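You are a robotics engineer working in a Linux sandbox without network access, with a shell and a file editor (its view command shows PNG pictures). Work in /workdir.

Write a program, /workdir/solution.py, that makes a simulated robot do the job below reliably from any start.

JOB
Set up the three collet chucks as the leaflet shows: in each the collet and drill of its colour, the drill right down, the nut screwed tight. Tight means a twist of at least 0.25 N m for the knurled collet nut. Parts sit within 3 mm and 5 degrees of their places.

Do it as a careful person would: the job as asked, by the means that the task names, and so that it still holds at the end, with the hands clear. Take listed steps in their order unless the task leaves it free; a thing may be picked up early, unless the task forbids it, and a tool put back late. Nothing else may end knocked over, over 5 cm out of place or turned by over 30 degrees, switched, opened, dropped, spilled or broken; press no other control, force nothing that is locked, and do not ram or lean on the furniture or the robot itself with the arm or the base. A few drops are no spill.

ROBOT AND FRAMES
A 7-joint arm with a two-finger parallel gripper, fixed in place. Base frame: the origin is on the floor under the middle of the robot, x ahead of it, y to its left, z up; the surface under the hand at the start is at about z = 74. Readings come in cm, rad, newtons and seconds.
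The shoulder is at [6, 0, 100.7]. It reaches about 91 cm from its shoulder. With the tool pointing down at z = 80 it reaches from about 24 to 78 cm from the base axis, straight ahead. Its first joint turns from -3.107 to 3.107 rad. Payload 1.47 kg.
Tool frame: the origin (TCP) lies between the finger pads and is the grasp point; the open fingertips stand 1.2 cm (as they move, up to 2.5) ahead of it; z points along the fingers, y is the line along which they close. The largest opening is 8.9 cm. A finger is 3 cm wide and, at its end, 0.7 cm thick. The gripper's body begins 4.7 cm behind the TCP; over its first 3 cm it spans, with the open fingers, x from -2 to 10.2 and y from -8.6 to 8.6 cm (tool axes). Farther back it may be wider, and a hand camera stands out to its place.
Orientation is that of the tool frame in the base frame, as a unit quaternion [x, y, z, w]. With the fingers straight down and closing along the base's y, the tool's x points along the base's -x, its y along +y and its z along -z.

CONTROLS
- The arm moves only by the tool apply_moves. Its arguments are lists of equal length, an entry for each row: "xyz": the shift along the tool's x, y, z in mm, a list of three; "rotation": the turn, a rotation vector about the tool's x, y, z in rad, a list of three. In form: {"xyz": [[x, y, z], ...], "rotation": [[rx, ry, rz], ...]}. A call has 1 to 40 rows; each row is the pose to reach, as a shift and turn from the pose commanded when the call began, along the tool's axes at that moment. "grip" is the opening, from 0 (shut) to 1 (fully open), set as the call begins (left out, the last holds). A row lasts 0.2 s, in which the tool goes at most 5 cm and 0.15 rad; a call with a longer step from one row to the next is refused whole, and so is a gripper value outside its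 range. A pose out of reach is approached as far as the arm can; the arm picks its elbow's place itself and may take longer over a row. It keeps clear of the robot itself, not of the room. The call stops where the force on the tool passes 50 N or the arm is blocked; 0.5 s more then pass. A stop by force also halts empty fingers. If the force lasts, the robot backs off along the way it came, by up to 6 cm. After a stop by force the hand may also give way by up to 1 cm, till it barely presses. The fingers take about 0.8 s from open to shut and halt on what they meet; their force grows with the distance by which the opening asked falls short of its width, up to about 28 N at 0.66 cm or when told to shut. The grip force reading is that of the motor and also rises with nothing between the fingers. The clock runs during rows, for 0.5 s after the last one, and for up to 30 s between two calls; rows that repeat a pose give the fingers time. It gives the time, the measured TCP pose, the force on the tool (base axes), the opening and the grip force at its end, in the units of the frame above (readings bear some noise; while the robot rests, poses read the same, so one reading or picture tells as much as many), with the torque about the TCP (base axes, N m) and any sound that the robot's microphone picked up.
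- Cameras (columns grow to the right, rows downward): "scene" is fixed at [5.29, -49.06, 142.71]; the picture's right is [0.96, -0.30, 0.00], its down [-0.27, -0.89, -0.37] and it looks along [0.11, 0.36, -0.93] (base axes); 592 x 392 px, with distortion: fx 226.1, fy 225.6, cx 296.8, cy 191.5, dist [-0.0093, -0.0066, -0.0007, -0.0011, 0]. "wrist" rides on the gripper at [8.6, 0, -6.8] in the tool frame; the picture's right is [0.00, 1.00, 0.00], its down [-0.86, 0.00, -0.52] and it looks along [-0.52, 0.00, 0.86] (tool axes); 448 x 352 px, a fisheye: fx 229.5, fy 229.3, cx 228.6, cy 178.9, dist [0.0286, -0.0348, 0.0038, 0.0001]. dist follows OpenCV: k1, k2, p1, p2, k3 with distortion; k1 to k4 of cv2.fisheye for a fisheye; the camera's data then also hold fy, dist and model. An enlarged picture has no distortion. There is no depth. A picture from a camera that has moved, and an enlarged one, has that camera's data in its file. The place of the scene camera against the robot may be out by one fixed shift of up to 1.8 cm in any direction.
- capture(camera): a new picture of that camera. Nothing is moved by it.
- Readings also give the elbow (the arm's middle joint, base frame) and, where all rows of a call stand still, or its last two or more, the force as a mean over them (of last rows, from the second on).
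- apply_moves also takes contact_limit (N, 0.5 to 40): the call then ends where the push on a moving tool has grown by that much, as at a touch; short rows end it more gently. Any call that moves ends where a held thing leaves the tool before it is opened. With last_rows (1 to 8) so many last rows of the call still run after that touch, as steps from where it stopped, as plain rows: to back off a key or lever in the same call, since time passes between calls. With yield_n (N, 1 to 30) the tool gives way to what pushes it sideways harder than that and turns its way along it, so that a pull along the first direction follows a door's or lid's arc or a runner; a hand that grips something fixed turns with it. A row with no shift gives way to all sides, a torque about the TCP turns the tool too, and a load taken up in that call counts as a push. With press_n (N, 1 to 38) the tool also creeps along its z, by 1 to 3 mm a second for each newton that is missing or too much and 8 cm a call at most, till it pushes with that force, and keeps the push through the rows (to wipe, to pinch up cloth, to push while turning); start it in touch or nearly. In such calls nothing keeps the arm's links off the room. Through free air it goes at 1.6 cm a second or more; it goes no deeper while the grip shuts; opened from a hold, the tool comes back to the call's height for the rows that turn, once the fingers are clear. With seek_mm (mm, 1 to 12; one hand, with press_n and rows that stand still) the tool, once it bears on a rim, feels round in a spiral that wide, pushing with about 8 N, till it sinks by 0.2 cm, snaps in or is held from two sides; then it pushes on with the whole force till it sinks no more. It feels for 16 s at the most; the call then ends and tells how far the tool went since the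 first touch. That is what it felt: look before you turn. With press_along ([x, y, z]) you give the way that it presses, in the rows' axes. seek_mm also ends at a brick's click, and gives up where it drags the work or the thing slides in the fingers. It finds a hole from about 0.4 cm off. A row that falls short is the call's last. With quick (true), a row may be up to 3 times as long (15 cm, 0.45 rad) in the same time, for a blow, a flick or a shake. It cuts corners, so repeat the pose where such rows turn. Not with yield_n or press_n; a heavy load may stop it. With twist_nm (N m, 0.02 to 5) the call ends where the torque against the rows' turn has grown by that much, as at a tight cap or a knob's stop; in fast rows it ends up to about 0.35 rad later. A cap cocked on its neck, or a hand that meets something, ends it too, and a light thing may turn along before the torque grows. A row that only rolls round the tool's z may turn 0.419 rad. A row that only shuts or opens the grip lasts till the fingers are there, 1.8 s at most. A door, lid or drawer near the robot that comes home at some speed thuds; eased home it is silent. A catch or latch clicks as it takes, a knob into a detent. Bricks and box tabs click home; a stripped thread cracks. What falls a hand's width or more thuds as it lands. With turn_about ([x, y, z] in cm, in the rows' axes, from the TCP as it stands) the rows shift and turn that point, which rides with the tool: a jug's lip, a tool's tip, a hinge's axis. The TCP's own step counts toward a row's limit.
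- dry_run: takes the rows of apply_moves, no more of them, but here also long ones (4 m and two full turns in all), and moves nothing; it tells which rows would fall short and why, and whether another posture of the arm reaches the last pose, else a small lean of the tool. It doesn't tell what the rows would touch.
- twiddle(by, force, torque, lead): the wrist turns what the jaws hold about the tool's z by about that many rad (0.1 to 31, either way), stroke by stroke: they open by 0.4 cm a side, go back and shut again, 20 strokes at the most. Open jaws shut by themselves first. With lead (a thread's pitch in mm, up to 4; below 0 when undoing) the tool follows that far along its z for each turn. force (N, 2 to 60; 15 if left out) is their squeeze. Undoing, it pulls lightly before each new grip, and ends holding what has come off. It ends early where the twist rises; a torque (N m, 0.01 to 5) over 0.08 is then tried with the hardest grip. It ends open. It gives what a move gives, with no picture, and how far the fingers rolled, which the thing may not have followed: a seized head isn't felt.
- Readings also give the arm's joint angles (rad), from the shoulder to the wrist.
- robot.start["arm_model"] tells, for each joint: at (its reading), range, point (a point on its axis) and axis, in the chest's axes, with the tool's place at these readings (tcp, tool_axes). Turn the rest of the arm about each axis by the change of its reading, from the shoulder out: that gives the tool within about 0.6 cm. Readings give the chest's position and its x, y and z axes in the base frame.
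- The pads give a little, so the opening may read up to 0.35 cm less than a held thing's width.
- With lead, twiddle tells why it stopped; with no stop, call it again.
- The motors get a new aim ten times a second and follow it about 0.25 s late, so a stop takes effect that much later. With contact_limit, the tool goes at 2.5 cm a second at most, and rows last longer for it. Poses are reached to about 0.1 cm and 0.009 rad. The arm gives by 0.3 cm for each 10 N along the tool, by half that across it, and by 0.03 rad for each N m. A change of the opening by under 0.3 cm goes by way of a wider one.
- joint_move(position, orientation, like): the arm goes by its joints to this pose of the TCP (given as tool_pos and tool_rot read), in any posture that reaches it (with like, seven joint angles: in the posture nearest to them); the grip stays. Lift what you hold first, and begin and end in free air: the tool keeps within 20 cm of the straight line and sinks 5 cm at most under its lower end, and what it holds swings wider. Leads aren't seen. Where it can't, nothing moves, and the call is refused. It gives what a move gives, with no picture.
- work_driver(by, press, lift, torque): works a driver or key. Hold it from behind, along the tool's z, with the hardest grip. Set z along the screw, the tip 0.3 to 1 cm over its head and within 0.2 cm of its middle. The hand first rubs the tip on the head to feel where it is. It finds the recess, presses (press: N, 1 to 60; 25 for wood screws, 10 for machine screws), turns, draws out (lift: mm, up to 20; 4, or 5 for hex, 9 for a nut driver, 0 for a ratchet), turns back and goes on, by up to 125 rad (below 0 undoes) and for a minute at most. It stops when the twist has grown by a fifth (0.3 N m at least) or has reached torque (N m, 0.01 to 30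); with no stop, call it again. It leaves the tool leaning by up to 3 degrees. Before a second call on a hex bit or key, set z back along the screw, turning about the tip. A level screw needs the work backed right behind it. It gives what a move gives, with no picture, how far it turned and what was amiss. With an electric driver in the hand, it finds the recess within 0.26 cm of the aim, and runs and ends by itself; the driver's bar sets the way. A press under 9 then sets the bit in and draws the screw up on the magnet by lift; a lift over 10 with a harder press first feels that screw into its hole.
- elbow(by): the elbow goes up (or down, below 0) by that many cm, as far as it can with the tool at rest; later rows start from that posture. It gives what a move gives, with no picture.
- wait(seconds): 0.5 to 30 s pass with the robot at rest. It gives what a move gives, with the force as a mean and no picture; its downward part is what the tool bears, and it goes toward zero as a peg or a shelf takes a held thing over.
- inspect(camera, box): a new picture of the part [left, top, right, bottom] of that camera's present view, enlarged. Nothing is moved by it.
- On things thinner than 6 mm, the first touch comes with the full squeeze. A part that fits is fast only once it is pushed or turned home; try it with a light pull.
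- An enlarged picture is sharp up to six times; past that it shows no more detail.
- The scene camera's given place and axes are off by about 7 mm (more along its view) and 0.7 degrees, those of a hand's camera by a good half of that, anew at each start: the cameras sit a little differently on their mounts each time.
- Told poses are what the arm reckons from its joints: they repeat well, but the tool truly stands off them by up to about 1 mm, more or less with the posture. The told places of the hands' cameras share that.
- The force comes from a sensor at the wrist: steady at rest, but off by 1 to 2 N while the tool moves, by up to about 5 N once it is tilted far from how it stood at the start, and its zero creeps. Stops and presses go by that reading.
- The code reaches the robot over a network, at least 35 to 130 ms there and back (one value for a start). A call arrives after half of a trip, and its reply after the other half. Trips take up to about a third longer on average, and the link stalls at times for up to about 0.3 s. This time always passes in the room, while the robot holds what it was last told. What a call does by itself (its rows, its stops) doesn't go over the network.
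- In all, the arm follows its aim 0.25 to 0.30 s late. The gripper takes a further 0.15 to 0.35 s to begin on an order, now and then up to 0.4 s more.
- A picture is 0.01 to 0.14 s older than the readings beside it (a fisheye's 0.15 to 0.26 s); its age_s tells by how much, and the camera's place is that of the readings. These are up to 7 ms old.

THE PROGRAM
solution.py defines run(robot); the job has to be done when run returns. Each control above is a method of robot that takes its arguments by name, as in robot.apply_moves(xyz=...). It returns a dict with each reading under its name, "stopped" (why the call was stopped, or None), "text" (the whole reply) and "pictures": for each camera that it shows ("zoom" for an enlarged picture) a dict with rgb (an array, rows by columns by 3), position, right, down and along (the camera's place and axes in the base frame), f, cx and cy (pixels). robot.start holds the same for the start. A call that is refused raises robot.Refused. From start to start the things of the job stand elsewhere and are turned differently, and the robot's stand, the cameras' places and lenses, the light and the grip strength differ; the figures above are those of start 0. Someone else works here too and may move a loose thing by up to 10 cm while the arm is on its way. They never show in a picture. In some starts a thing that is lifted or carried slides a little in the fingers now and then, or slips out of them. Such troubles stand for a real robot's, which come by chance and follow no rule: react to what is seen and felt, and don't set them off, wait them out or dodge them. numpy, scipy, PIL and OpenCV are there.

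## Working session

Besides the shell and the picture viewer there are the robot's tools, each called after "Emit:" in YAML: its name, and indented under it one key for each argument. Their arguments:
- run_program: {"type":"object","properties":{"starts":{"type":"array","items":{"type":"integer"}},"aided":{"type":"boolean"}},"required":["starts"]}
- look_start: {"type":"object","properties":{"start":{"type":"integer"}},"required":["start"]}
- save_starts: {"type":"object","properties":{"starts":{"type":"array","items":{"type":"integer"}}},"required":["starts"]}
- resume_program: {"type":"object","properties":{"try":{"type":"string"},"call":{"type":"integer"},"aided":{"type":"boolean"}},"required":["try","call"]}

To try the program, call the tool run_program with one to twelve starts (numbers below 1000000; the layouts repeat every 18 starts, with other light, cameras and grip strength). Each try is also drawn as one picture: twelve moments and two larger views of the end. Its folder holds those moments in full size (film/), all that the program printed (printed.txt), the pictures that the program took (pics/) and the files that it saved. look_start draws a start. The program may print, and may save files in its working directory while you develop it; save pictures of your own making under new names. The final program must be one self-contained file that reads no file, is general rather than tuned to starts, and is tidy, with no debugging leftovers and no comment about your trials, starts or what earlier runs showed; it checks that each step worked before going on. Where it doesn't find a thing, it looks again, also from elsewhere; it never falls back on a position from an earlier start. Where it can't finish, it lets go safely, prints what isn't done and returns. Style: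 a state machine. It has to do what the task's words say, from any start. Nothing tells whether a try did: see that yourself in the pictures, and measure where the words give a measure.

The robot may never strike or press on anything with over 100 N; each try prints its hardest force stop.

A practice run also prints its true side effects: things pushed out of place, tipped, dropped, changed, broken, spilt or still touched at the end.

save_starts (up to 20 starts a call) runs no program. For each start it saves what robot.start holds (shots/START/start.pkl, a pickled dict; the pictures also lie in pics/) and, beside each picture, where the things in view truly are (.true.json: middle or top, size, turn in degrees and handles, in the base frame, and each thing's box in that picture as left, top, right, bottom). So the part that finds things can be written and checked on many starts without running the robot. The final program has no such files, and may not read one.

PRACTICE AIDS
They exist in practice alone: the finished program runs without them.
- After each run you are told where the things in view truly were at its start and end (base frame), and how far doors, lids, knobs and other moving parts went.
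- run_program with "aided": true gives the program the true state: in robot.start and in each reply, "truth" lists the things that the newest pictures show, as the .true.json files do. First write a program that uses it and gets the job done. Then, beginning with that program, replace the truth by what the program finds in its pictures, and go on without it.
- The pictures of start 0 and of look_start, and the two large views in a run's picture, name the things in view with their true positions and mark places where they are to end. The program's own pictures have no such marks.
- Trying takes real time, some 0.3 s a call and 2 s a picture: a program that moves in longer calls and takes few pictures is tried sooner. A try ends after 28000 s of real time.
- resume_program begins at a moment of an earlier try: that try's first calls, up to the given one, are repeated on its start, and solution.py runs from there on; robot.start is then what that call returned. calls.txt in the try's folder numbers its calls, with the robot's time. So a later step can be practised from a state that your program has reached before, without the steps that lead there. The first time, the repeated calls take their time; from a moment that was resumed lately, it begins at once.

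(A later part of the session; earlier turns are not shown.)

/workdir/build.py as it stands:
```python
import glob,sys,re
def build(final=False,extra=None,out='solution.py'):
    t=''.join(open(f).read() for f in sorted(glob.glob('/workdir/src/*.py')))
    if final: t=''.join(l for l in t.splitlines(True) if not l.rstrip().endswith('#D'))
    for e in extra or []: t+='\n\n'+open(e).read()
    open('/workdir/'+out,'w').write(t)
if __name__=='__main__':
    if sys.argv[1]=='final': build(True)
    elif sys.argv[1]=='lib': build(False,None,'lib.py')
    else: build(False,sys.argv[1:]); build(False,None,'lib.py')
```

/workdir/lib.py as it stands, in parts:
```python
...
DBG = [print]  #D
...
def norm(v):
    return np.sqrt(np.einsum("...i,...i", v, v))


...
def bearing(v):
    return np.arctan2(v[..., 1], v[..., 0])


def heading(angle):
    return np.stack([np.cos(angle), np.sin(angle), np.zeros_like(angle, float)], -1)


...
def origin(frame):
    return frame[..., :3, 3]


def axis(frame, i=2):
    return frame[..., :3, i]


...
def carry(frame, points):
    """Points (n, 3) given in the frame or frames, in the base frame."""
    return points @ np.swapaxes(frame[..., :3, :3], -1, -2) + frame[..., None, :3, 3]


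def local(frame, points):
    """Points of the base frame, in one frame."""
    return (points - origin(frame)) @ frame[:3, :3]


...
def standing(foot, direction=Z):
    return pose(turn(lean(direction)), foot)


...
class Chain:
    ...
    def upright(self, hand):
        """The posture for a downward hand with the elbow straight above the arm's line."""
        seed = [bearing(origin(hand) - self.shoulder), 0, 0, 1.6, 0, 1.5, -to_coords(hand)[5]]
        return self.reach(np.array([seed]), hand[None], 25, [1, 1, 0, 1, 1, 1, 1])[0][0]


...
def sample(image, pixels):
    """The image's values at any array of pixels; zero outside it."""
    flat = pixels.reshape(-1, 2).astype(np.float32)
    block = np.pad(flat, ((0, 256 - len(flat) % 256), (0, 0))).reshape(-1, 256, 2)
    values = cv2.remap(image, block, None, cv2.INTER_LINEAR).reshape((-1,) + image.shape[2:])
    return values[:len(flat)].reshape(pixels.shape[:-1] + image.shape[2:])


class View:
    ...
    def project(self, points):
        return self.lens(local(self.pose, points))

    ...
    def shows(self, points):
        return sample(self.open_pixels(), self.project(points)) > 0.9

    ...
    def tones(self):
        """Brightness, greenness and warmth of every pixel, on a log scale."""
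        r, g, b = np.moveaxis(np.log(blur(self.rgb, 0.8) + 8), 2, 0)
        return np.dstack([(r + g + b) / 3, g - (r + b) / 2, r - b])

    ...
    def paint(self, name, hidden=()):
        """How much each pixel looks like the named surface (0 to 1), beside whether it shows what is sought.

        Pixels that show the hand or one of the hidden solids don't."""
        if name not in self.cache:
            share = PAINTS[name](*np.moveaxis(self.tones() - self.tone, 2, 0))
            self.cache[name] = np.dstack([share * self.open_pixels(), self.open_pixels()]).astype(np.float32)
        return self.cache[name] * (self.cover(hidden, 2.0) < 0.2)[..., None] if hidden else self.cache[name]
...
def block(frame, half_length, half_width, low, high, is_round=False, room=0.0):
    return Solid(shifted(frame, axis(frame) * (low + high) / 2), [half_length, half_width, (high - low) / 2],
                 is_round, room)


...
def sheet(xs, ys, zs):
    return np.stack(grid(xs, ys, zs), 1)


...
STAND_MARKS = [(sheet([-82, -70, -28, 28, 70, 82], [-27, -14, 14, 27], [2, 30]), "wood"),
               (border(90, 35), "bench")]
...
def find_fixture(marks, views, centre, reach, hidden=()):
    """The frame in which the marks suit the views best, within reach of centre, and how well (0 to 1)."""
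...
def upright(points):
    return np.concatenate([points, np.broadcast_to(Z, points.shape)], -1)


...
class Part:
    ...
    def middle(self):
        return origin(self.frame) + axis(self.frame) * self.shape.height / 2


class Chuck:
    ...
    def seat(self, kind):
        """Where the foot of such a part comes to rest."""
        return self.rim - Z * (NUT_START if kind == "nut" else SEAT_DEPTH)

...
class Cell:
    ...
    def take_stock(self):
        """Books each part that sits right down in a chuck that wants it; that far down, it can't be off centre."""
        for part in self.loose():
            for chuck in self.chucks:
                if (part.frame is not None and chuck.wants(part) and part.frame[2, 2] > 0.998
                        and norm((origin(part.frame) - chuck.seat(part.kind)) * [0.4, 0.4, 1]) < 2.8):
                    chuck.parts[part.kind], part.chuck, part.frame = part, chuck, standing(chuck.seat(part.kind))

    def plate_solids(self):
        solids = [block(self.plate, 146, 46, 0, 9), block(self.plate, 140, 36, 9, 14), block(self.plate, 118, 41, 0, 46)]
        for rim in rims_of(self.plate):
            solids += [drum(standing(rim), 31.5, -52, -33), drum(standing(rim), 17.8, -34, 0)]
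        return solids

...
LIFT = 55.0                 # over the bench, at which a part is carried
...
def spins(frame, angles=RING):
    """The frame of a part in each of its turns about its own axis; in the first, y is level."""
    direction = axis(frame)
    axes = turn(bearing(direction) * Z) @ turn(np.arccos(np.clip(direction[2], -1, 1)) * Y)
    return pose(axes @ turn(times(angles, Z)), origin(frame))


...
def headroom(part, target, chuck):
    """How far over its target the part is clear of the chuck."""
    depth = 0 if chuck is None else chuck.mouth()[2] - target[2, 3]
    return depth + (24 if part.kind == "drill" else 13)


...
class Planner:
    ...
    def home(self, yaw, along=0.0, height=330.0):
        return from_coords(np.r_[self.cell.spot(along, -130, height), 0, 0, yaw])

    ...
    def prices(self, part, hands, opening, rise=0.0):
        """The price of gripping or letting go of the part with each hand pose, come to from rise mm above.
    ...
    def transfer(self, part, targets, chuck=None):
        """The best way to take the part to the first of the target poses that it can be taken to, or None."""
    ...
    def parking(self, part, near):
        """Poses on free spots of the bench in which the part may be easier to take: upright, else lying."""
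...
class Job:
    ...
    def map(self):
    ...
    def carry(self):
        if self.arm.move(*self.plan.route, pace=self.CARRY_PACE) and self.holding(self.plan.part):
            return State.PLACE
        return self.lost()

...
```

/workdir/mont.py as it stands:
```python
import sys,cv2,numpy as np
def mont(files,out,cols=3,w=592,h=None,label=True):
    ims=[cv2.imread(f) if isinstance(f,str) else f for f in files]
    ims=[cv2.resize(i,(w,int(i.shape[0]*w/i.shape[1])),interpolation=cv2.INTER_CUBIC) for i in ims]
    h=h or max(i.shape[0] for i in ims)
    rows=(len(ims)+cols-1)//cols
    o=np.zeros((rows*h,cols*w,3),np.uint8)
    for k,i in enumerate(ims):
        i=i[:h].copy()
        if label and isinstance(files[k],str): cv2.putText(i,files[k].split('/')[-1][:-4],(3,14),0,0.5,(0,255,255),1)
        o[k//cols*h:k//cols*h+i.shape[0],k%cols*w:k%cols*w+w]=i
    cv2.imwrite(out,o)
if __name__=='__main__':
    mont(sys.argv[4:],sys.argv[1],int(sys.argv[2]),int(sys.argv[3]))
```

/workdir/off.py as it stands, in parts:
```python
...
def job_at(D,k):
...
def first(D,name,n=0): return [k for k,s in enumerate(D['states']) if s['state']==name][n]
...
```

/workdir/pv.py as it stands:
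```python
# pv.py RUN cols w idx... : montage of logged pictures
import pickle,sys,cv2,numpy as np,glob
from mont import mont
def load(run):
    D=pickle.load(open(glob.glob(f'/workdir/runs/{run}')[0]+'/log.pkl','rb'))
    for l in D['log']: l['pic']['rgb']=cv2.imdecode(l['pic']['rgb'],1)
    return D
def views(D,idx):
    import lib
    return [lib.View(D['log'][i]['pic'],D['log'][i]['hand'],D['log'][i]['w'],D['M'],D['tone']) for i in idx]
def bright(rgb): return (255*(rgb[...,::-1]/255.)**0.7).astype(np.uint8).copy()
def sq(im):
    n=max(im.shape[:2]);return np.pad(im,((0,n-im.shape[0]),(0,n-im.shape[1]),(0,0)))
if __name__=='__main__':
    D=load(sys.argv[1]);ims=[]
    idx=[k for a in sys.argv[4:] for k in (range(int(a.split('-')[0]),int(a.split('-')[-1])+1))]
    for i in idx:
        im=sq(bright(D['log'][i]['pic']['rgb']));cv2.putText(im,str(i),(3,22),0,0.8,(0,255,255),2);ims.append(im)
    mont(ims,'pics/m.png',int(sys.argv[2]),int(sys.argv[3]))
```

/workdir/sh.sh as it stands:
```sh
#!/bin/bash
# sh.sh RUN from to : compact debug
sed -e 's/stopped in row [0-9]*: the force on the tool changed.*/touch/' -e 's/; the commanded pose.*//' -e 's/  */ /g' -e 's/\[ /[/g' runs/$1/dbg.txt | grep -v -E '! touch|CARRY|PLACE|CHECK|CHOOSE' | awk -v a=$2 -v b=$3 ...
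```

```bash
cd /workdir && python3 build.py dev.py && cat > t21.py <<'EOF'
from off import *
import sys
D=load(sys.argv[1]);t=float(sys.argv[2])
k=min((k for k,s in enumerate(D['states']) if s['state']=='CHOOSE'),key=lambda k:abs(D['states'][k]['t']-t))
j=job_at(D,k);c=j.cell;P=j.planner
part=[p for p in c.parts if str(p)==sys.argv[3]][0]
ch=[k for k in c.chucks if k.colour==part.colour][0]
print(origin(part.frame),axis(part.frame),local(c.plate,origin(part.frame)),'rim',ch.rim,norm(ch.rim-c.shoulder))
for thorough,spare in((True,14),(True,7)):
    opening=2*part.shape.radius+spare
    grips,price=P.grips(part,opening,thorough)
    picks=spins(part.frame)@grips[:,None]
    pr=P.prices(part,picks,opening,LIFT)
    able=np.isfinite(pr).any(1)
    ang=np.degrees(np.arccos(-grips[:,2,2]))*np.sign(grips[:,0,2])
    print('pickable tilts',Counter(ang[able].round()))
    for name,target,chuck in [('chuck',standing(ch.seat(part.kind)),ch)]+[('park%d'%i,t,None) for i,t in enumerate(P.parking(part,part.middle()))][:1]:
        places=spins(target)@grips[:,None]
        e=P.prices(part,places,opening,headroom(part,target,chuck))
        print(name,origin(target),Counter(ang[np.isfinite(e).any(1)].round()),'both',Counter(ang[np.isfinite(e).any(1)&able].round()))
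t0=time.time()
print(P.transfer(part,[standing(ch.seat(part.kind))],ch),time.time()-t0)
pl=P.transfer(part,P.parking(part,part.middle()));print(pl and pl.target,time.time()-t0)
EOF
python3 t21.py 026_start6 569 'yellow collet'; ./sh.sh 026_start11 100 400 170 | grep -v -E 'confirm|examine' | head -30
```

```text
[ 218.97 -486.96  752.84] [-0.32  0.95 -0.  ] [  49.44 -160.71   12.78] rim [ 367.67 -565.46  836.36] 666.0416611417086
pickable tilts Counter({np.float64(-90.0): 48, np.float64(-105.0): 39, np.float64(-75.0): 35, np.float64(-120.0): 21, np.float64(-60.0): 20, np.float64(-45.0): 12, np.float64(-30.0): 12, np.float64(-135.0): 2})
chuck [ 367.67 -565.46  812.36] Counter({np.float64(0.0): 6, np.float64(-75.0): 2, np.float64(75.0): 2, np.float64(-60.0): 1, np.float64(60.0): 1}) both Counter({np.float64(-75.0): 1})
park0 [ 211.99 -466.65  740.06] Counter({np.float64(0.0): 51, np.float64(-15.0): 48, np.float64(15.0): 48, np.float64(-30.0): 46, np.float64(30.0): 46, np.float64(60.0): 42, np.float64(45.0): 41, np.float64(-45.0): 32, np.float64(75.0): 9}) both Counter({np.float64(-30.0): 9, np.float64(-45.0): 5})
pickable tilts Counter({np.float64(-90.0): 48, np.float64(-105.0): 39, np.float64(-75.0): 35, np.float64(-120.0): 21, np.float64(-60.0): 20, np.float64(-45.0): 12, np.float64(-30.0): 12, np.float64(-135.0): 2})
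chuck [ 367.67 -565.46  812.36] Counter({np.float64(0.0): 6, np.float64(-75.0): 2, np.float64(75.0): 2, np.float64(-60.0): 1, np.float64(60.0): 1}) both Counter({np.float64(-75.0): 1})
park0 [ 211.99 -466.65  740.06] Counter({np.float64(0.0): 51, np.float64(-15.0): 48, np.float64(15.0): 48, np.float64(-30.0): 46, np.float64(30.0): 46, np.float64(60.0): 42, np.float64(45.0): 41, np.float64(-45.0): 32, np.float64(75.0): 9}) both Counter({np.float64(-30.0): 9, np.float64(-45.0): 5})
None 7.01063346862793
  plan True 14 0 1.5 grip [22.  0. 13.] pick [-0.  -0.  -0.1] place [ 0.    0.   -0.11] 2
[[   0.9     0.29   -0.31  218.33]
 [   0.29    0.1     0.95 -486.15]
 [   0.31   -0.95    0.    753.06]
 [   0.      0.      0.      1.  ]] 15.499350309371948
 101.6 p29 pregrasp [-0.2 0.3 0. ] q 0.92
 106.1 p29 gripped 25.5 [0.2 0.2 0.4] [0.4 -0. 0.1]
 111.5 p29 DROP red collet red 58 [([-69.0, -85.0, 12.0], 90)]
 111.5 p29 LOST 29.9 [-78. -1. 160.]
 117.0 p29 SURVEY 
 157.7 p43 fit red collet [338.4 -378.6 753.8] [0.93 -0.36 0. ] q 0.68 True
 162.6 p44 plan True 14 0 2.8 grip [22. 0. 24.] pick [0. 0. -2.69] place [0. 0. -0.12] 2
 162.6 p44 GRASP red collet
 176.5 p45 pregrasp [-0.2 -0.3 0.1] q 0.86
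 181.1 p45 gripped 25.2 [-0.3 -0.2 0.4] [-0.3 -0.2 0. ]
 186.3 p46 inhand [0.6 -0.2 0.6] [0. 0.001 0.011] q 0.83
 188.3 p46 down [0.1 -1.2 -0.3] [-0.2 -0.2 0.1] 25.2
 193.2 p47 plan True 14 0 1.2 grip [22. 0. 13.] pick [-0. -0. -0.12] place [0. 0. -0.11] 2
 193.2 p47 GRASP red collet
 214.3 p48 pregrasp [-0.2 -0. -0.1] q 0.85
 218.7 p48 gripped 25.2 [-0.2 0.1 0.2] [-0.3 -0.4 -0.4]
 221.3 p49 inhand [-0.8 -0.2 -0.1] [0. -0.001 0.013] q 0.85
 223.5 p49 down [-0. -0. -0.4] [0.2 -0.6 0.2] 25.2
 228.7 p50 plan True 14 0 1.2 grip [22. 0. 13.] pick [-0. -0. -0.12] place [0. 0. -0.11] 2
 228.7 p50 GRASP red collet
 248.3 p51 pregrasp [-0. 0.2 -0.1] q 0.85
 252.9 p51 gripped 25.2 [-0.1 0. 0.1] [-0.3 -0.7 -0.3]
 255.6 p52 inhand [-0.6 -0.3 0.1] [0. -0.001 0.012] q 0.85
 257.8 p52 down [0. -0.7 -0.5] [0.2 0.2 0.6] 25.2
 263.4 p53 plan True 14 0 1.2 grip [22. 0. 13.] pick [-0. -0. -0.12] place [0. 0. -0.11] 2
 263.4 p53 GRASP red collet
 281.3 p54 pregrasp [-0.1 0.6 -0. ] q 0.85
 285.9 p54 gripped 25.2 [0.1 0. 0. ] [0.1 -0.1 -0.1]
 288.6 p55 inhand [-0.5 -0.1 0.1] [0. 0. 0.009] q 0.85
 290.7 p55 down [0. -0.3 -0.6] [-0.2 0.1 0.3] 25.2
```

```bash
cd /workdir && nproc && free -g | head -2 && ls runs/*/log.pkl | tr '\n' ' '; cat pv.py t10.py
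```

```text
2
               total        used        free      shared  buff/cache   available
Mem:               3           0           3           0           0           3
runs/004_start16/log.pkl runs/006_start16/log.pkl runs/007_start34/log.pkl runs/008_start34/log.pkl runs/009_start34/log.pkl runs/012_start34/log.pkl runs/013_start34/log.pkl runs/014_start0/log.pkl runs/014_start14/log.pkl runs/014_start2/log.pkl runs/014_start5/log.pkl runs/014_start7/log.pkl runs/014_start9/log.pkl runs/015_start14/log.pkl runs/015_start2/log.pkl runs/015_start5/log.pkl runs/015_start7/log.pkl runs/015_start8/log.pkl runs/015_start9/log.pkl runs/016_start2/log.pkl runs/017_start0/log.pkl runs/017_start2/log.pkl runs/017_start7/log.pkl runs/019_start0/log.pkl runs/019_start1/log.pkl runs/019_start16/log.pkl runs/019_start4/log.pkl runs/019_start8/log.pkl runs/019_start9/log.pkl runs/023_start9/log.pkl runs/024_start0/log.pkl runs/024_start16/log.pkl runs/024_start3/log.pkl runs/024_start4/log.pkl runs/024_start5/log.pkl runs/024_start9/log.pkl runs/025_start10/log.pkl runs/025_start11/log.pkl runs/025_start12/log.pkl runs/025_start13/log.pkl runs/025_start2/log.pkl runs/025_start6/log.pkl runs/026_start10/log.pkl runs/026_start11/log.pkl runs/026_start12/log.pkl runs/026_start13/log.pkl runs/026_start2/log.pkl runs/026_start6/log.pkl # pv.py RUN cols w idx... : montage of logged pictures
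import pickle,sys,cv2,numpy as np,glob
from mont import mont
def load(run):
    D=pickle.load(open(glob.glob(f'/workdir/runs/{run}')[0]+'/log.pkl','rb'))
    for l in D['log']: l['pic']['rgb']=cv2.imdecode(l['pic']['rgb'],1)
    return D
def views(D,idx):
    import lib
    return [lib.View(D['log'][i]['pic'],D['log'][i]['hand'],D['log'][i]['w'],D['M'],D['tone']) for i in idx]
def bright(rgb): return (255*(rgb[...,::-1]/255.)**0.7).astype(np.uint8).copy()
def sq(im):
    n=max(im.shape[:2]);return np.pad(im,((0,n-im.shape[0]),(0,n-im.shape[1]),(0,0)))
if __name__=='__main__':
    D=load(sys.argv[1]);ims=[]
    idx=[k for a in sys.argv[4:] for k in (range(int(a.split('-')[0]),int(a.split('-')[-1])+1))]
    for i in idx:
        im=sq(bright(D['log'][i]['pic']['rgb']));cv2.putText(im,str(i),(3,22),0,0.8,(0,255,255),2);ims.append(im)
    mont(ims,'pics/m.png',int(sys.argv[2]),int(sys.argv[3]))
from off import *
import sys
D=load(sys.argv[1]);j=job_at(D,first(D,'CHOOSE'));P=j.planner;c=j.cell
for i,p in enumerate(c.parts):
    k=c.chucks[i%3];t=time.time()
    pl=P.transfer(p,[standing(k.seat(p.kind))],k);print(str(p),pl is not None,'%.1f'%(time.time()-t))
    p.frame=standing(k.seat(p.kind));c.take_stock()
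    if p.kind=='nut': t=time.time();print(P.stroke(k) is not None,'%.1f'%(time.time()-t))
```

```bash
cd /workdir && cat > t22.py <<'EOF'
from off import *
import sys
msgs=[];lib.DBG[0]=lambda *a:msgs.append(' '.join(map(str,a)))
for run in sys.argv[2:]:
    D=load(run);j=job_at(D,first(D,'CHOOSE'));P=j.planner;c=j.cell
    j.arm.aim=P.home(0);j.arm.joints=j.arm.chain.upright(j.arm.aim)
    kind=sys.argv[1]
    if kind=='drill':
        for i in range(3): c.parts[i].frame=standing(c.chucks[i].seat('collet'))
        c.take_stock()
    for n in {'collet':[1],'nut':[6],'drill':[3,4,5]}[kind]:
        part=c.parts[n];ch=c.chucks[n%3]
        spot=origin(P.parking(c.parts[6],c.spot(0,-150,0))[0])
        print(run,str(part),spot.round(),norm(ch.rim-c.shoulder).round())
        for k in range(0,8,1 if kind!='drill' else 2):
            way=heading(np.array(bearing(spot-c.shoulder)+k*np.pi/4))
            part.frame=standing(spot+part.shape.radius*Z-way*part.shape.height/2,way)
            t0=time.time();msgs.clear()
            pl=P.transfer(part,[standing(spot)]) if kind!='drill' else P.transfer(part,[standing(ch.seat(kind))],ch)
            print('  ',k*45,'%.1fs'%(time.time()-t0),*msgs,flush=True)
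        if kind=='drill': part.frame=standing(ch.seat(kind));c.take_stock()
EOF
export OMP_NUM_THREADS=1 OPENBLAS_NUM_THREADS=1; (python3 t22.py collet 026_start6 026_start11; python3 t22.py nut 026_start6) > /tmp/a.txt 2>&1 & python3 t22.py drill 026_start6 026_start13 > /tmp/b.txt 2>&1; wait; cat /tmp/a.txt /tmp/b.txt | sed -e 's/  */ /g'
```

```text
026_start6 yellow collet [ 212. -467. 740.] 666.0
 0 4.3s plan True 14 1 6.3 grip [-23. 0. 31.] pick [ 0.58 -0.06 -0.03] place [-0.27 -1.01 0.92] 2
 45 5.7s plan True 14 3 6.9 grip [-19. 0. 45.] pick [0.12 0.23 0.64] place [-0.34 -1.26 0.91] 2
 90 0.7s plan False 14 0 4.7 grip [-17. 0. 31.] pick [-0.16 0.5 1.44] place [ 0.27 -1.01 1.44] 2
 135 0.7s plan False 14 0 8.8 grip [-17. 0. 31.] pick [-0.47 0.24 2.23] place [ 0.52 -0.91 1.7 ] 2
 180 18.1s
 225 0.5s plan False 14 0 9.1 grip [-17. 0. 31.] pick [-0.24 -0.47 -2.46] place [-0.27 1.01 -1.77] 3
 270 0.4s plan False 14 0 4.7 grip [-17. 0. 31.] pick [ 0.16 -0.5 -1.66] place [-0.27 1.01 -1.77] 2
 315 5.3s plan True 14 0 6.3 grip [-19. 0. 45.] pick [ 0.23 -0.12 -0.86] place [-1.13 0.65 -0.98] 2
026_start11 yellow collet [ 99. -509. 741.] 608.0
 0 0.2s plan False 14 0 4.9 grip [-17. 0. 31.] pick [ 0.52 0.04 -0.11] place [-0.74 0.74 -1.01] 3
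 45 0.3s plan False 14 0 4.7 grip [-17. 0. 31.] pick [0.34 0.4 0.66] place [-0.52 -0.91 0.88] 2
 90 0.6s plan False 14 0 4.7 grip [-17. 0. 31.] pick [-0.04 0.52 1.44] place [ 0. -1.05 1.41] 2
 135 0.6s plan False 14 0 8.6 grip [-17. 0. 31.] pick [-0.4 0.34 2.22] place [ 0.52 -0.91 1.93] 2
 180 18.7s
 225 0.5s plan False 14 0 9.0 grip [-17. 0. 31.] pick [-0.34 -0.4 -2.46] place [-0.27 1.01 -1.53] 4
 270 0.5s plan False 14 0 4.8 grip [-17. 0. 31.] pick [ 0.04 -0.52 -1.67] place [-0.27 1.01 -1.53] 2
 315 0.3s plan False 14 0 4.7 grip [-17. 0. 31.] pick [ 0.4 -0.34 -0.89] place [-0.74 0.74 -1.01] 3
026_start6 nut [ 212. -467. 740.] 649.0
 0 0.6s plan False 14 0 6.4 grip [-16. 0. 25.] pick [ 0.58 -0.06 -0.03] place [-0.27 -1.01 0.91] 2
 45 14.7s
 90 2.0s plan False 14 0 3.6 grip [-12. 0. 28.] pick [-0.16 0.5 1.43] place [ 0.27 -1.01 1.43] 2
 135 2.2s plan False 14 0 4.9 grip [ 9. 0. 32.] pick [-0.93 0.48 -0.92] place [ 0.37 -0.37 -1.2 ] 2
 180 25.2s
 225 2.1s plan False 14 0 5.0 grip [ 9. 0. 32.] pick [-0.48 -0.93 0.7 ] place [0. 0.52 1.13] 3
 270 2.0s plan False 14 0 3.7 grip [-12. 0. 28.] pick [ 0.16 -0.5 -1.66] place [-0.27 1.01 -1.76] 2
 315 0.9s plan False 14 0 5.7 grip [-16. 0. 30.] pick [ 0.36 -0.45 -0.8 ] place [-0.91 0.52 -0.98] 3
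026_start6 red drill [ 212. -467. 740.] 649.0
 0 5.5s
 90 10.3s
 180 6.8s
 270 8.8s
026_start6 yellow drill [ 212. -467. 740.] 666.0
 0 3.6s plan True 14 1 5.0 grip [-22. 0. 91.] pick [ 0. 0. -0.1] place [-1.11 -1.11 0.22] 5
 90 5.3s plan True 14 0 4.9 grip [-22. 0. 91.] pick [0. 0. 1.39] place [ 0. -1.57 1.02] 4
 180 3.7s plan True 14 0 5.9 grip [22. 0. 72.] pick [ 0. 0. -0.12] place [-0.41 -1.52 -2.39] 4
 270 7.1s plan True 14 3 6.6 grip [22. 0. 91.] pick [ 0. -0. 1.53] place [ 0. -1.57 -2.12] 4
026_start6 blue drill [ 212. -467. 740.] 691.0
 0 2.1s plan True 14 0 3.8 grip [-22. 0. 100.] pick [ 0. 0. -0.1] place [-1.11 -1.11 0.33] 6
 90 5.0s plan True 14 0 4.3 grip [-22. 0. 103.] pick [0. 0. 1.37] place [ 0. -1.57 1.13] 4
 180 3.8s plan True 14 0 5.4 grip [22. 0. 95.] pick [ 0. 0. -0.12] place [ 0. -1.57 -2.01] 4
 270 4.5s plan True 14 0 4.8 grip [-22. 0. 100.] pick [ 0. -0. -1.6] place [-1.11 -1.11 0.33] 5
026_start13 red drill [ 470. -290. 741.] 576.0
 0 3.9s
 90 4.6s
 180 3.8s
 270 6.3s
026_start13 yellow drill [ 470. -290. 741.] 583.0
 0 5.4s plan True 14 3 6.5 grip [-22. 0. 72.] pick [ 0. 0. -0.06] place [ 0.41 -1.52 0.42] 6
 90 3.6s plan True 14 0 4.6 grip [-22. 0. 91.] pick [0. 0. 1.44] place [ 1.36 -0.79 1.23] 4
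 180 2.7s plan True 14 0 5.8 grip [22. 0. 72.] pick [ 0. 0. -0.06] place [ 0.79 -1.36 -2.45] 4
 270 7.0s plan True 14 3 6.5 grip [22. 0. 91.] pick [ 0. -0. 1.58] place [ 1.11 -1.11 -2.18] 4
026_start13 blue drill [ 470. -290. 741.] 600.0
 0 4.3s plan True 14 2 5.2 grip [-22. 0. 71.] pick [ 0. 0. -0.06] place [ 0. -1.57 0.28] 6
 90 3.9s plan True 14 0 4.0 grip [-22. 0. 103.] pick [0. 0. 1.43] place [ 1.36 -0.79 1.35] 4
 180 2.9s plan True 14 0 4.6 grip [22. 0. 71.] pick [ 0. 0. -0.06] place [ 1.52 -0.41 -1.53] 4
 270 4.4s plan True 14 1 5.0 grip [ 22. 0. 103.] pick [ 0. -0. 1.59] place [ 1.52 -0.41 -1.53] 4
```

```bash
cd /workdir && for r in runs/01[4-9]*/ runs/024*/; do [ -f $r/dbg.txt ] && awk -v r=$r '/GRASP/{p=$4" "$5} /gripped/{g=$1; w=$4} /LOST/{ if (w>1) print r,p,"gripped at",g,"lost",$0}' $r/dbg.txt; done | sed -e 's/  */ /g'; cat runs/024_start4/calls.txt | sed -n 1,5p | cut -c1-300; ls runs/024_start4
```

```text
runs/017_start2/ blue drill gripped at 290.9 lost 312.3 p64 LOST 25.5
runs/017_start2/ blue drill gripped at 290.9 lost 536.7 p115 LOST 26.5
runs/017_start2/ blue drill gripped at 290.9 lost 722.0 p158 LOST 25.5
runs/017_start2/ blue drill gripped at 290.9 lost 881.7 p197 LOST 25.5
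runs/017_start2/ blue drill gripped at 290.9 lost 1052.7 p235 LOST 26.0
runs/017_start2/ blue drill gripped at 290.9 lost 1204.9 p270 LOST 25.5
runs/017_start2/ blue drill gripped at 290.9 lost 1392.1 p313 LOST 25.5
runs/017_start2/ blue drill gripped at 290.9 lost 1583.7 p355 LOST 25.5
runs/017_start2/ blue drill gripped at 290.9 lost 1819.7 p409 LOST 26.0
runs/017_start2/ blue drill gripped at 290.9 lost 1990.5 p449 LOST 26.5
runs/017_start2/ blue drill gripped at 290.9 lost 2214.1 p499 LOST 25.5
runs/017_start2/ blue drill gripped at 290.9 lost 2406.5 p542 LOST 26.0
runs/017_start2/ blue drill gripped at 290.9 lost 2623.2 p589 LOST 26.0
runs/017_start2/ blue drill gripped at 290.9 lost 2819.2 p633 LOST 25.5
runs/019_start1/ yellow collet gripped at 150.8 lost 154.3 p39 LOST 0.0
runs/019_start1/ blue drill gripped at 299.1 lost 301.1 p67 LOST 0.0
runs/019_start1/ nut gripped at 369.5 lost 372.3 p80 LOST 0.0
runs/019_start16/ red collet gripped at 119.1 lost 122.1 p34 LOST 0.0
runs/019_start4/ blue drill gripped at 236.8 lost 257.6 p49 LOST 25.6
runs/019_start4/ blue drill gripped at 236.8 lost 340.6 p69 LOST 25.6
runs/019_start4/ blue drill gripped at 236.8 lost 434.1 p92 LOST 26.0
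runs/019_start4/ nut gripped at 605.0 lost 608.0 p126 LOST 0.0
runs/019_start4/ nut gripped at 904.5 lost 907.9 p158 LOST 0.0
runs/024_start16/ blue collet gripped at 222.0 lost 226.7 p57 LOST 0.0 [ 77. -3. 162.]
runs/024_start16/ blue drill gripped at 376.7 lost 378.7 p82 LOST 0.0 [171. -60. 159.]
runs/024_start16/ nut gripped at 762.3 lost 764.8 p98 LOST 0.0 [-418. -89. 86.]
runs/024_start4/ red collet gripped at 234.8 lost 238.1 p61 LOST 0.0 [-78. -2. 160.]
runs/024_start5/ yellow collet gripped at 145.5 lost 147.8 p37 LOST 0.0 [-475. -56. 107.]
runs/024_start5/ yellow collet gripped at 212.8 lost 214.8 p51 LOST 0.0 [-478. -3. 90.]
runs/024_start5/ nut gripped at 446.9 lost 452.1 p83 LOST 0.0 [-78. -22. 211.]
runs/024_start9/ nut gripped at 698.8 lost 699.9 p61 LOST 45.2 [ 74. -19. 119.]
runs/024_start9/ nut gripped at 784.8 lost 785.9 p71 LOST 45.2 [ 75. -20. 119.]
runs/024_start9/ nut gripped at 852.6 lost 853.7 p80 LOST 45.2 [ 76. -19. 115.]
runs/024_start9/ nut gripped at 965.9 lost 967.1 p93 LOST 45.2 [ 77. -20. 129.]
runs/024_start9/ nut gripped at 1035.6 lost 1036.7 p102 LOST 46.0 [ 79. -20. 116.]
1 1.1 s wait
2 1.2 s capture
3 1.4 s capture
4 1.5 s capture
5 6.0 s joint_move
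calls.txt
dbg.txt
film
film.png
log.pkl
pics
printed.txt
solution.py
```

```bash
cd /workdir && ./sh.sh 026_start2 130 430 170 | grep -v confirm | head -50; ./sh.sh 026_start10 0 2000 220 | grep -B6 -A3 -E '! ' | head -60
```

```text
 131.2 p32 gripped 26.0 [-0.1 0.2 -0.1] [-0.3 0.5 -0.4]
 136.8 p32 DROP red collet red 31 [([-78.0, 6.0, 107.0], 75)]
 136.8 p32 LOST 30.5 [-78. -0. 161.]
 142.4 p32 SURVEY 
 182.8 p44 examine [388. -476. 846.]
 189.7 p46 fit red collet [404.9 -466. 823.8] [-0.65 -0.28 0.71] q 0.47 True
 189.7 p46 fit red collet [384.1 -472.4 802.3] [0.56 -0.02 0.83] q 0.38 True
 189.7 p46 examine [333. -531. 846.]
 197.3 p48 examine [278. -586. 846.]
 234.2 p56 stand [165. -757. 740.] -1.84 0.62
 234.2 p56 examine [165. -757. 805.]
 245.1 p58 examine [382. -404. 755.]
 252.3 p60 examine [460. -482. 755.]
 256.0 p62 examine [294. -492. 755.]
 261.2 p64 examine [372. -570. 755.]
 269.9 p66 examine [205. -580. 755.]
 276.6 p68 examine [283. -658. 755.]
 285.8 p70 plan False 14 0 4.6 grip [0. 0. 52.] pick [0. 0. -1.23] place [0. 0. -1.35] 4
 285.8 p70 GRASP yellow collet
 291.7 p71 pregrasp [-0. -0.1 0. ] q 0.93
 296.4 p71 gripped 25.5 [0.1 0. 0. ] [-0.2 -0.5 0.5]
 302.6 p71 DROP yellow collet yellow 57 [([1.0, 6.0, 107.0], 79)]
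 302.6 p71 LOST 30.0 [1. -0. 161.]
 308.1 p71 SURVEY 
 346.0 p82 examine [856. -460. 773.]
 349.9 p83 examine [535. -392. 743.]
 358.6 p85 examine [500. -418. 773.]
 365.6 p87 examine [333. -531. 846.]
 372.4 p89 fit yellow collet [313.6 -525.1 853.8] [0.85 -0.42 -0.31] q 0.36 True
 372.4 p89 fit yellow collet [324.8 -519.9 843. ] [0.54 -0.82 0.19] q 0.82 True
 372.4 p89 examine [388. -476. 846.]
 379.3 p91 fit red collet [370.2 -467.3 853.6] [0.82 -0.49 -0.3 ] q 0.36 True
 379.3 p91 fit red collet [379.6 -465.5 841.6] [0.59 -0.76 0.27] q 0.83 True
 379.3 p91 plan True 14 0 5.8 grip [-17. 0. 49.] pick [0.06 0.04 0.02] place [-0.34 -1.26 0.77] 2
 379.3 p91 GRASP yellow collet
 386.3 p92 pregrasp [0.1 -0.1 0.2] q 0.90
 390.8 p92 gripped 25.2 [0.8 -0.5 -0.2] [-0.1 -0.2 -0. ]
 395.9 p93 inhand [1. 0.4 0.5] [0.001 0.001 0.003] q 0.91
 399.1 p93 down [0. -0.4 1.1] [-1.5 -5.4 -3.7] 25.2
 408.8 p94 plan False 14 0 6.4 grip [0. 0. 52.] pick [-0. -0. 0.89] place [0. 0. 0.87] 4
 408.8 p94 GRASP blue collet
 413.5 p95 pregrasp [-0.3 0.5 0. ] q 0.93
 418.1 p95 gripped 25.2 [0. 0.4 -0.3] [-0. 0.2 -0.5]
 423.8 p95 ! None ['heard: thud']
 423.8 p95 DROP blue collet blue 36 [([81.0, -109.0, 13.0], 90)]
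 423.8 p95 LOST 29.5 [78. -0. 161.]
 429.5 p95 SURVEY 
 216.2 p49 down [0.6 0.3 0.4] [-0.2 -0.1 0.2] 25.9
 222.3 p50 confirm red collet [-0.5 0.5 -0.4] q 0.85
 222.3 p50 plan False 14 0 4.4 grip [0. 0. 52.] pick [0. 0. 1.01] place [0. 0. 1.09] 4
 222.3 p50 GRASP yellow collet
 226.6 p51 pregrasp [0. 0.7 0.1] q 0.93
 231.5 p51 gripped 25.6 [0.4 0.1 0.1] [0.6 -0.1 0.5]
 235.2 p51 ! stopped in row 16: the held thing left the tool
 235.2 p51 LOST 0.0 [-115. -73. 107.]
 237.7 p51 SURVEY 
 240.6 p52 confirm blue collet [-0.3 -0.9 0.1] q 0.90
--
 385.2 p82 down [0.8 -0.2 0.3] [0.3 -0.3 0.4] 25.6
 393.8 p83 confirm blue collet [-0.3 0.4 -0.3] q 0.89
 393.8 p83 plan False 14 0 2.9 grip [-14. 0. 83.] pick [0.02 -0.79 0.66] place [0.56 -0.56 0.99] 5
 393.8 p83 GRASP red drill
 399.5 p84 pregrasp [-0.7 -0.7 -0.1] q 0.74
 405.1 p84 gripped 7.9 [0. 0.5 0.1] [0.7 0.9 -0.8]
 411.5 p84 ! stopped in row 29: the held thing left the tool
 411.5 p84 LOST 0.0 [-68. -79. 218.]
 413.9 p84 SURVEY 
 421.9 p85 confirm yellow drill [-0.1 -0.7 -0.1] q 0.81
--
 529.1 p105 down [0.5 0.3 -1.4] [-0.9 -0.1 -0.6] 7.9
 534.2 p106 confirm red drill [-0.2 -0.1 0.3] q 0.76
 534.2 p106 plan False 14 0 1.5 grip [-5. 0. 99.] pick [-0.24 -0.06 -0.79] place [-0.23 -0.13 -0.75] 5
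 534.2 p106 GRASP yellow drill
 538.9 p107 pregrasp [1.1 -0.1 0.1] q 0.73
 543.5 p107 gripped 10.0 [-0.3 -0.2 -0.5] [0.7 -0.3 0.2]
 550.5 p107 ! None ['heard: thud']
 550.5 p107 DROP yellow drill yellow 72 [([10.0, -114.0, 5.0], 90)]
 550.5 p107 LOST 14.8 [-4. -3. 236.]
 556.1 p107 SURVEY 
--
 778.8 p151 down [1. 0.6 0.7] [0.3 1.5 0.1] 12.0
 785.0 p152 confirm blue drill [0.3 -0.9 -1.5] q 0.74
 785.0 p152 plan False 14 10 3.1 grip [0. 0. 33.] pick [0. -0. 1.26] place [0. 0. 1.23] 3
 785.0 p152 GRASP nut
 794.3 p153 pregrasp [-0.4 -0.2 0. ] q 0.92
 799.5 p153 gripped 45.6 [0.4 -0.3 -0.2] [0.3 -0.3 -0.1]
 803.7 p153 ! None ['heard: thud, thud']
 803.7 p153 DROP nut red 67 [([-207.0, 353.0, 14.0], 180)]
 803.7 p153 LOST 49.9 [-77. -0. 213.]
 809.5 p153 SURVEY 
--
 833.8 p159 examine [945. 12. 755.]
 838.1 p160 fit nut [961.7 14.2 769.1] [0. -0. -1.] q 0.85 True
 838.1 p160 plan False 14 0 3.8 grip [3. 0. 32.] pick [-0.27 -0.45 -0.58] place [-0.51 -0.14 -1.12] 6
 838.1 p160 GRASP nut
 845.0 p161 pregrasp [0.3 0.5 -0. ] q 0.89
 850.3 p161 gripped 45.1 [0.3 0.2 0. ] [-0.3 -0.2 0.4]
 855.1 p161 ! stopped in row 22: the held thing left the tool
 855.1 p161 LOST 0.0 [-91. -48. 246.]
 857.7 p161 SURVEY 
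 860.3 p162 confirm nut [0.4 0.9 0. ] q 0.86
--
 879.5 p167 examine [817. 33. 743.]
 886.0 p169 fit nut [799.9 25.4 769.1] [0. -0. -1.] q 0.83 True
 886.0 p169 plan False 14 0 2.7 grip [0. 0. 33.] pick [0. -0. -2.21] place [0. 0. -2.17] 5
 886.0 p169 GRASP nut
 890.2 p170 pregrasp [0.1 0.2 0.2] q 0.89
```

```bash
cd /workdir && ./sh.sh 026_start10 890 3000 200 | grep -v -E 'confirm|examine|pregrasp' | head -70; echo; ./sh.sh 026_start13 1100 3000 200 | grep -v -E 'confirm|examine|pregrasp' | head -30
```

```text
 895.5 p170 gripped 46.0 [-0.4 -0.3 -0.2] [0.5 -0.1 0. ]
 897.9 p170 ! stopped in row 9: the held thing left the tool
 897.9 p170 LOST 0.0 [-330. -29. 88.]
 900.4 p170 SURVEY 
 926.8 p178 fit nut [797.6 100.8 767.5] [-0. -0.02 -1. ] q 0.86 True
 926.8 p178 plan True 14 4 6.9 grip [12. 0. -6.] pick [-0.97 -0.39 -1.24] place [0.36 0.38 -0.07] 3
 926.8 p178 GRASP nut
 939.5 p179 gripped 45.1 [0.1 0. 0.2] [0.1 0.4 0. ]
 947.6 p180 inhand [-1.9 0.3 0.6] [0.001 -0.003 0.002] q 0.85
 950.0 p180 down [0.1 -0.1 -0.5] [-0.5 -0.3 0.3] 45.1
 955.6 p181 plan True 14 0 5.0 grip [20. 0. 29.] pick [-0. -0. -0.08] place [-1.52 0.41 1.46] 4
 955.6 p181 GRASP nut
 967.8 p182 gripped 46.0 [-0.5 0.3 0.1] [-0.1 0.4 -0.7]
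 973.0 p182 ! stopped in row 24: the held thing left the tool
 973.0 p182 LOST 0.0 [-31. -106. 207.]
 975.5 p182 SURVEY 
1005.4 p190 fit nut [532.1 -112.2 763.1] [0.8 -0.61 -0. ] q 0.79 True
1005.4 p190 plan True 14 14 9.9 grip [14. 0. -7.] pick [-0.51 -0.28 2.76] place [0.36 0.38 -0.07] 3
1005.4 p190 GRASP nut
1022.3 p191 gripped 45.6 [0.1 0.2 0. ] [0.2 0.2 0.2]
1026.0 p191 ! stopped in row 16: the held thing left the tool
1026.0 p191 LOST 0.0 [-18. -165. 81.]
1028.7 p191 SURVEY 
1058.0 p199 fit nut [414.4 -88.3 740.1] [0. -0. 1.] q 0.89 True
1058.0 p199 plan False 14 0 3.2 grip [-6. 0. 35.] pick [-0.16 0.21 0.87] place [-0.19 0.19 0.98] 4
1058.0 p199 GRASP nut
1068.7 p200 gripped 45.1 [-0.1 -0.2 -0.4] [0.2 0.4 0.4]
1074.5 p201 inhand [-0.8 0.1 1.2] [0.015 0. -0.004] q 0.89
1079.7 p201 down [-0.5 -0. -0.9] [-0.1 0. 0.1] 45.1
1084.6 p202 TIGHTEN nut
1084.6 p202 plan True 14 1 4.6 grip [12. 0. -6.] pick [-0.68 -0.81 -0.82] place [0.36 0.38 -0.07] 3
1084.6 p202 GRASP nut
1097.2 p203 gripped 46.0 [-0.6 0. 2.4] [0.1 -0. 0.9]
1104.9 p204 inhand [-1.6 0.2 0.4] [-0.003 0.001 -0.005] q 0.90
1107.1 p204 down [1.1 -0.6 -0.4] [-0.9 0. -0.1] 46.0
1118.6 p205 plan True 14 0 5.6 grip [20. 0. 29.] pick [0. 0. -0.08] place [0.41 -1.52 -2.56] 3
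1118.6 p205 GRASP nut
1133.8 p206 gripped 45.1 [-0.5 -0.3 -0.4] [0.5 0.3 -0.2]
1141.3 p206 ! None ['heard: thud, thud']
1141.3 p206 DROP nut yellow 76 [([12.0, -328.0, 14.0], 180)]
1141.3 p206 LOST 49.9 [6. -20. 220.]
1146.9 p206 SURVEY 
1175.4 p213 fit nut [282.3 -203.4 769.1] [0. 0. -1.] q 0.81 True
1175.4 p213 plan True 14 1 6.9 grip [-20. 0. 2.] pick [0.21 -1.56 -2.34] place [0.41 -1.52 0.58] 4
1175.4 p213 GRASP nut
1188.9 p214 gripped 45.6 [-0.4 0. -0.1] [-0.1 0.2 -0. ]
1198.7 p215 inhand [0.2 0.4 0.6] [-0. -0.001 -0.013] q 0.84
1204.5 p215 ! stopped in row 24: the force on the tool passed its limit at 50 N (the readings are from after the stop)
1204.5 p215 down [1.1 0.2 0.9] [0.4 -0.3 -1.1] 45.1
1214.5 p216 TIGHTEN nut
1214.5 p216 NO PLAN
1217.6 p216 SURVEY 
1239.1 p222 fit nut [617.5 -268.8 846.8] [-0.34 0.81 -0.48] q 0.28 True
1271.3 p232 stand [678. -432. 740.] 1.81 0.60
1329.6 p246 FINISH nut
1331.8 p246 real 1204 cpu 102

1102.1 p239 ! None ['heard: thud']
1102.1 p239 DROP nut yellow 79 [([133.0, 69.0, 22.0], 90)]
1102.1 p239 LOST 49.7 [-9. 2. 224.]
1107.6 p239 SURVEY 
1121.1 p243 stand [571. -328. 741.] 2.49 0.56
1153.5 p253 fit nut [688.6 -233.6 763.8] [-0.66 0.75 0. ] q 0.66 True
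1185.2 p262 fit blue drill [586.2 -177.7 816.7] [0.5 0.31 0.81] q 0.00 True
1258.8 p283 plan False 14 2 3.6 grip [-6. 0. 31.] pick [-0.69 -0.37 -1.15] place [-0.76 -0.2 -1.17] 3
1258.8 p283 GRASP nut
1270.4 p284 gripped 45.2 [1.1 -0.7 1. ] [-0.4 -0.3 -0.4]
1276.1 p285 inhand [0.5 -0. -0.3] [-0. 0.001 -0. ] q 0.88
1282.1 p285 down [0.2 -0.5 -0.1] [0.4 -0.6 1. ] 45.2
1291.0 p286 TIGHTEN nut
1291.0 p286 FINISH nut
1293.0 p286 real 1190 cpu 103
```

```bash
cd /workdir && cat > t23.py <<'EOF'
from off import *
ims=[]
for run,i,t in (('026_start6',107,448),('026_start13',242,1121)):
    D=load(run);j=job_at(D,first(D,'CHOOSE'));c=j.cell
    v=views(D,[i])[0]
    st,fit=find_fixture(STAND_MARKS,[v],origin(c.stand),140,c.plate_solids());print(origin(st),fit,origin(c.stand))
    print(find_fixture(STAND_MARKS,[v],origin(c.stand),15,c.plate_solids())[1])
    im=bright(v.rgb)
    for f,col in((st,(0,0,255)),(c.stand,(0,255,0))):
        for p in v.project(block(f,90,32,0,32).corners): cv2.circle(im,tuple(int(x) for x in p),2,col,-1)
    ims+=[im,cv2.cvtColor((v.paint('wood')[...,0]*255).astype(np.uint8),cv2.COLOR_GRAY2BGR)]
mont(ims,'pics/m.png',2,448)
EOF
python3 t23.py
```

```text
[  -0.1  -807.13  740.06] 0.29999998 [ 142.99 -667.65  740.06]
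0.29999998
[ 433.21 -546.32  740.83] 0.29999998 [ 576.3  -406.85  740.83]
0.29999998
```

View /workdir/pics/m.png

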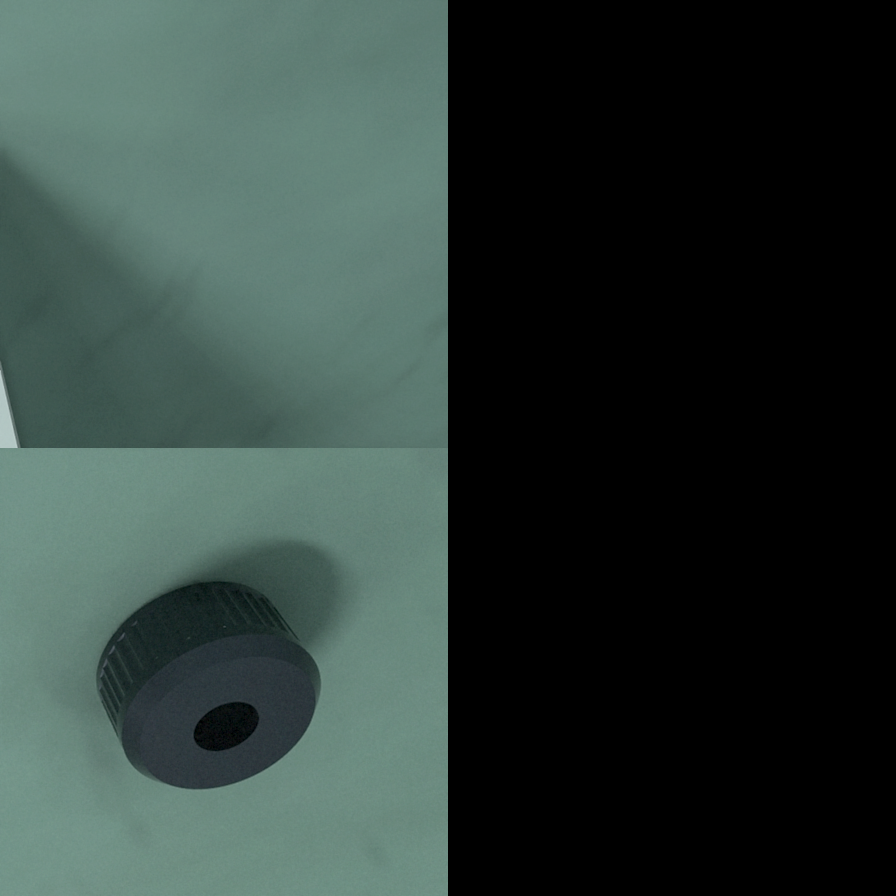

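```bash
cd /workdir && sed -i 's/107,448/108,448/; s/242,1121/243,1121/' t23.py && python3 t23.py
```

```text
[ 127.25 -586.26  740.06] 0.52913356 [ 142.99 -667.65  740.06]
0.548257
[ 570.79 -328.5   740.83] 0.5573065 [ 576.3  -406.85  740.83]
0.5547946
```

View /workdir/pics/m.png

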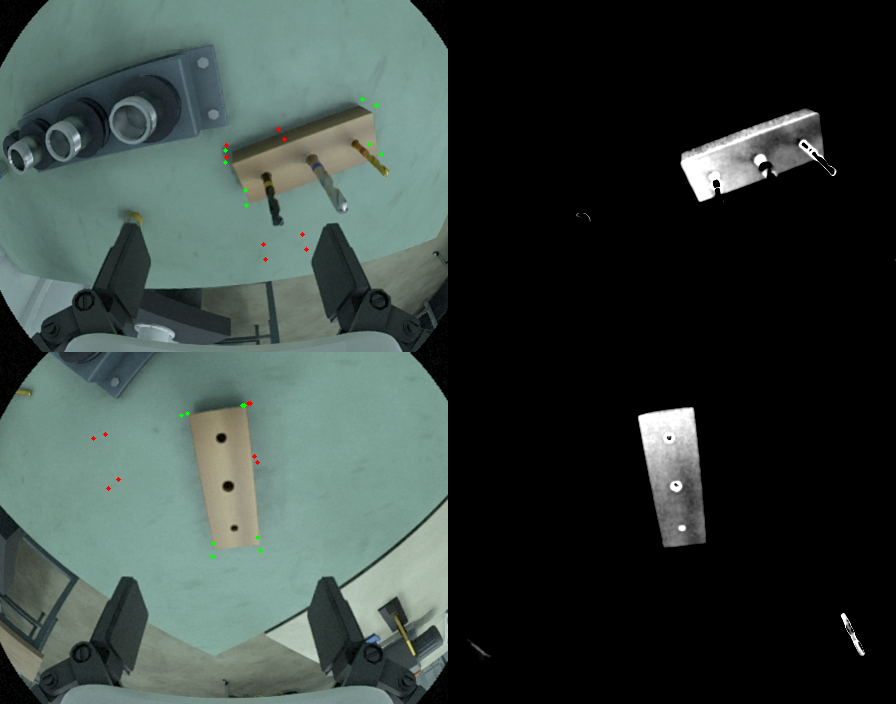

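```bash
cd /workdir && cat > t24.py <<'EOF'
from off import *
RUNS='024_start0 019_start1 026_start2 024_start3 024_start4 024_start5 026_start6 017_start7 019_start8 024_start9 026_start10 026_start11 026_start12 026_start13 015_start14 024_start16'.split()
if __name__=='__main__':
  for run in RUNS:
    D=load(run);j=job_at(D,first(D,'CHOOSE'));c=j.cell
    T=[]
    for v in views(D,[3,4,5]):
        pts=carry(c.stand,sheet([-75,-28,28,75],[-20,0,20],[32]))
        T.append(sample((v.tones()-v.tone).astype(np.float32),v.project(pts))[v.shows(pts)])
    T=np.vstack(T);print(run,len(T),np.percentile(T,10,axis=0),np.percentile(T,50,axis=0),np.percentile(T,90,axis=0))
EOF
python3 t24.py
```

```text
024_start0 34 [-0.31 -0.12  0.54] [-0.05 -0.11  0.61] [ 0.03 -0.08  0.67]
019_start1 33 [-0.5  -0.12  0.54] [-0.1  -0.11  0.65] [-0.02 -0.07  0.67]
026_start2 32 [-0.42 -0.1   0.42] [-0.12 -0.09  0.65] [-0.04 -0.07  0.69]
024_start3 30 [-0.33 -0.13  0.55] [-0.1  -0.11  0.59] [ 0.05 -0.07  0.65]
024_start4 30 [-0.6  -0.13  0.44] [-0.12 -0.11  0.58] [ 0.01 -0.09  0.63]
024_start5 29 [-0.34 -0.13  0.48] [-0.06 -0.11  0.6 ] [ 0.05 -0.09  0.62]
026_start6 31 [-0.32 -0.12  0.54] [-0.12 -0.11  0.62] [ 0.01 -0.09  0.67]
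017_start7 36 [-0.32 -0.12  0.43] [-0.05 -0.1   0.6 ] [ 0.06 -0.08  0.65]
019_start8 25 [-0.32 -0.11  0.24] [-0.12 -0.09  0.67] [-0.   -0.07  0.71]
024_start9 29 [-0.21 -0.11  0.58] [-0.02 -0.1   0.62] [ 0.12 -0.09  0.65]
026_start10 31 [-0.41 -0.12  0.52] [-0.17 -0.1   0.66] [ 0.01 -0.08  0.71]
026_start11 26 [-0.31 -0.11  0.52] [-0.11 -0.1   0.66] [-0.03 -0.09  0.71]
026_start12 27 [-0.34 -0.12  0.48] [-0.01 -0.11  0.6 ] [ 0.06 -0.09  0.64]
026_start13 27 [-0.21 -0.12  0.59] [-0.11 -0.11  0.64] [ 0.03 -0.08  0.7 ]Traceback (most recent call last):
  File "/workdir/t24.py", line 5, in <module>
    D=load(run);j=job_at(D,first(D,'CHOOSE'));c=j.cell
  File "/workdir/pv.py", line 6, in load
    for l in D['log']: l['pic']['rgb']=cv2.imdecode(l['pic']['rgb'],1)
                                       ~~~~~~~~~~~~^^^^^^^^^^^^^^^^^^^
cv2.error: OpenCV(4.12.0) /io/opencv/modules/imgcodecs/src/loadsave.cpp:1268: error: (-215:Assertion failed) buf.checkVector(1, CV_8U) > 0 in function 'imdecode_'
```

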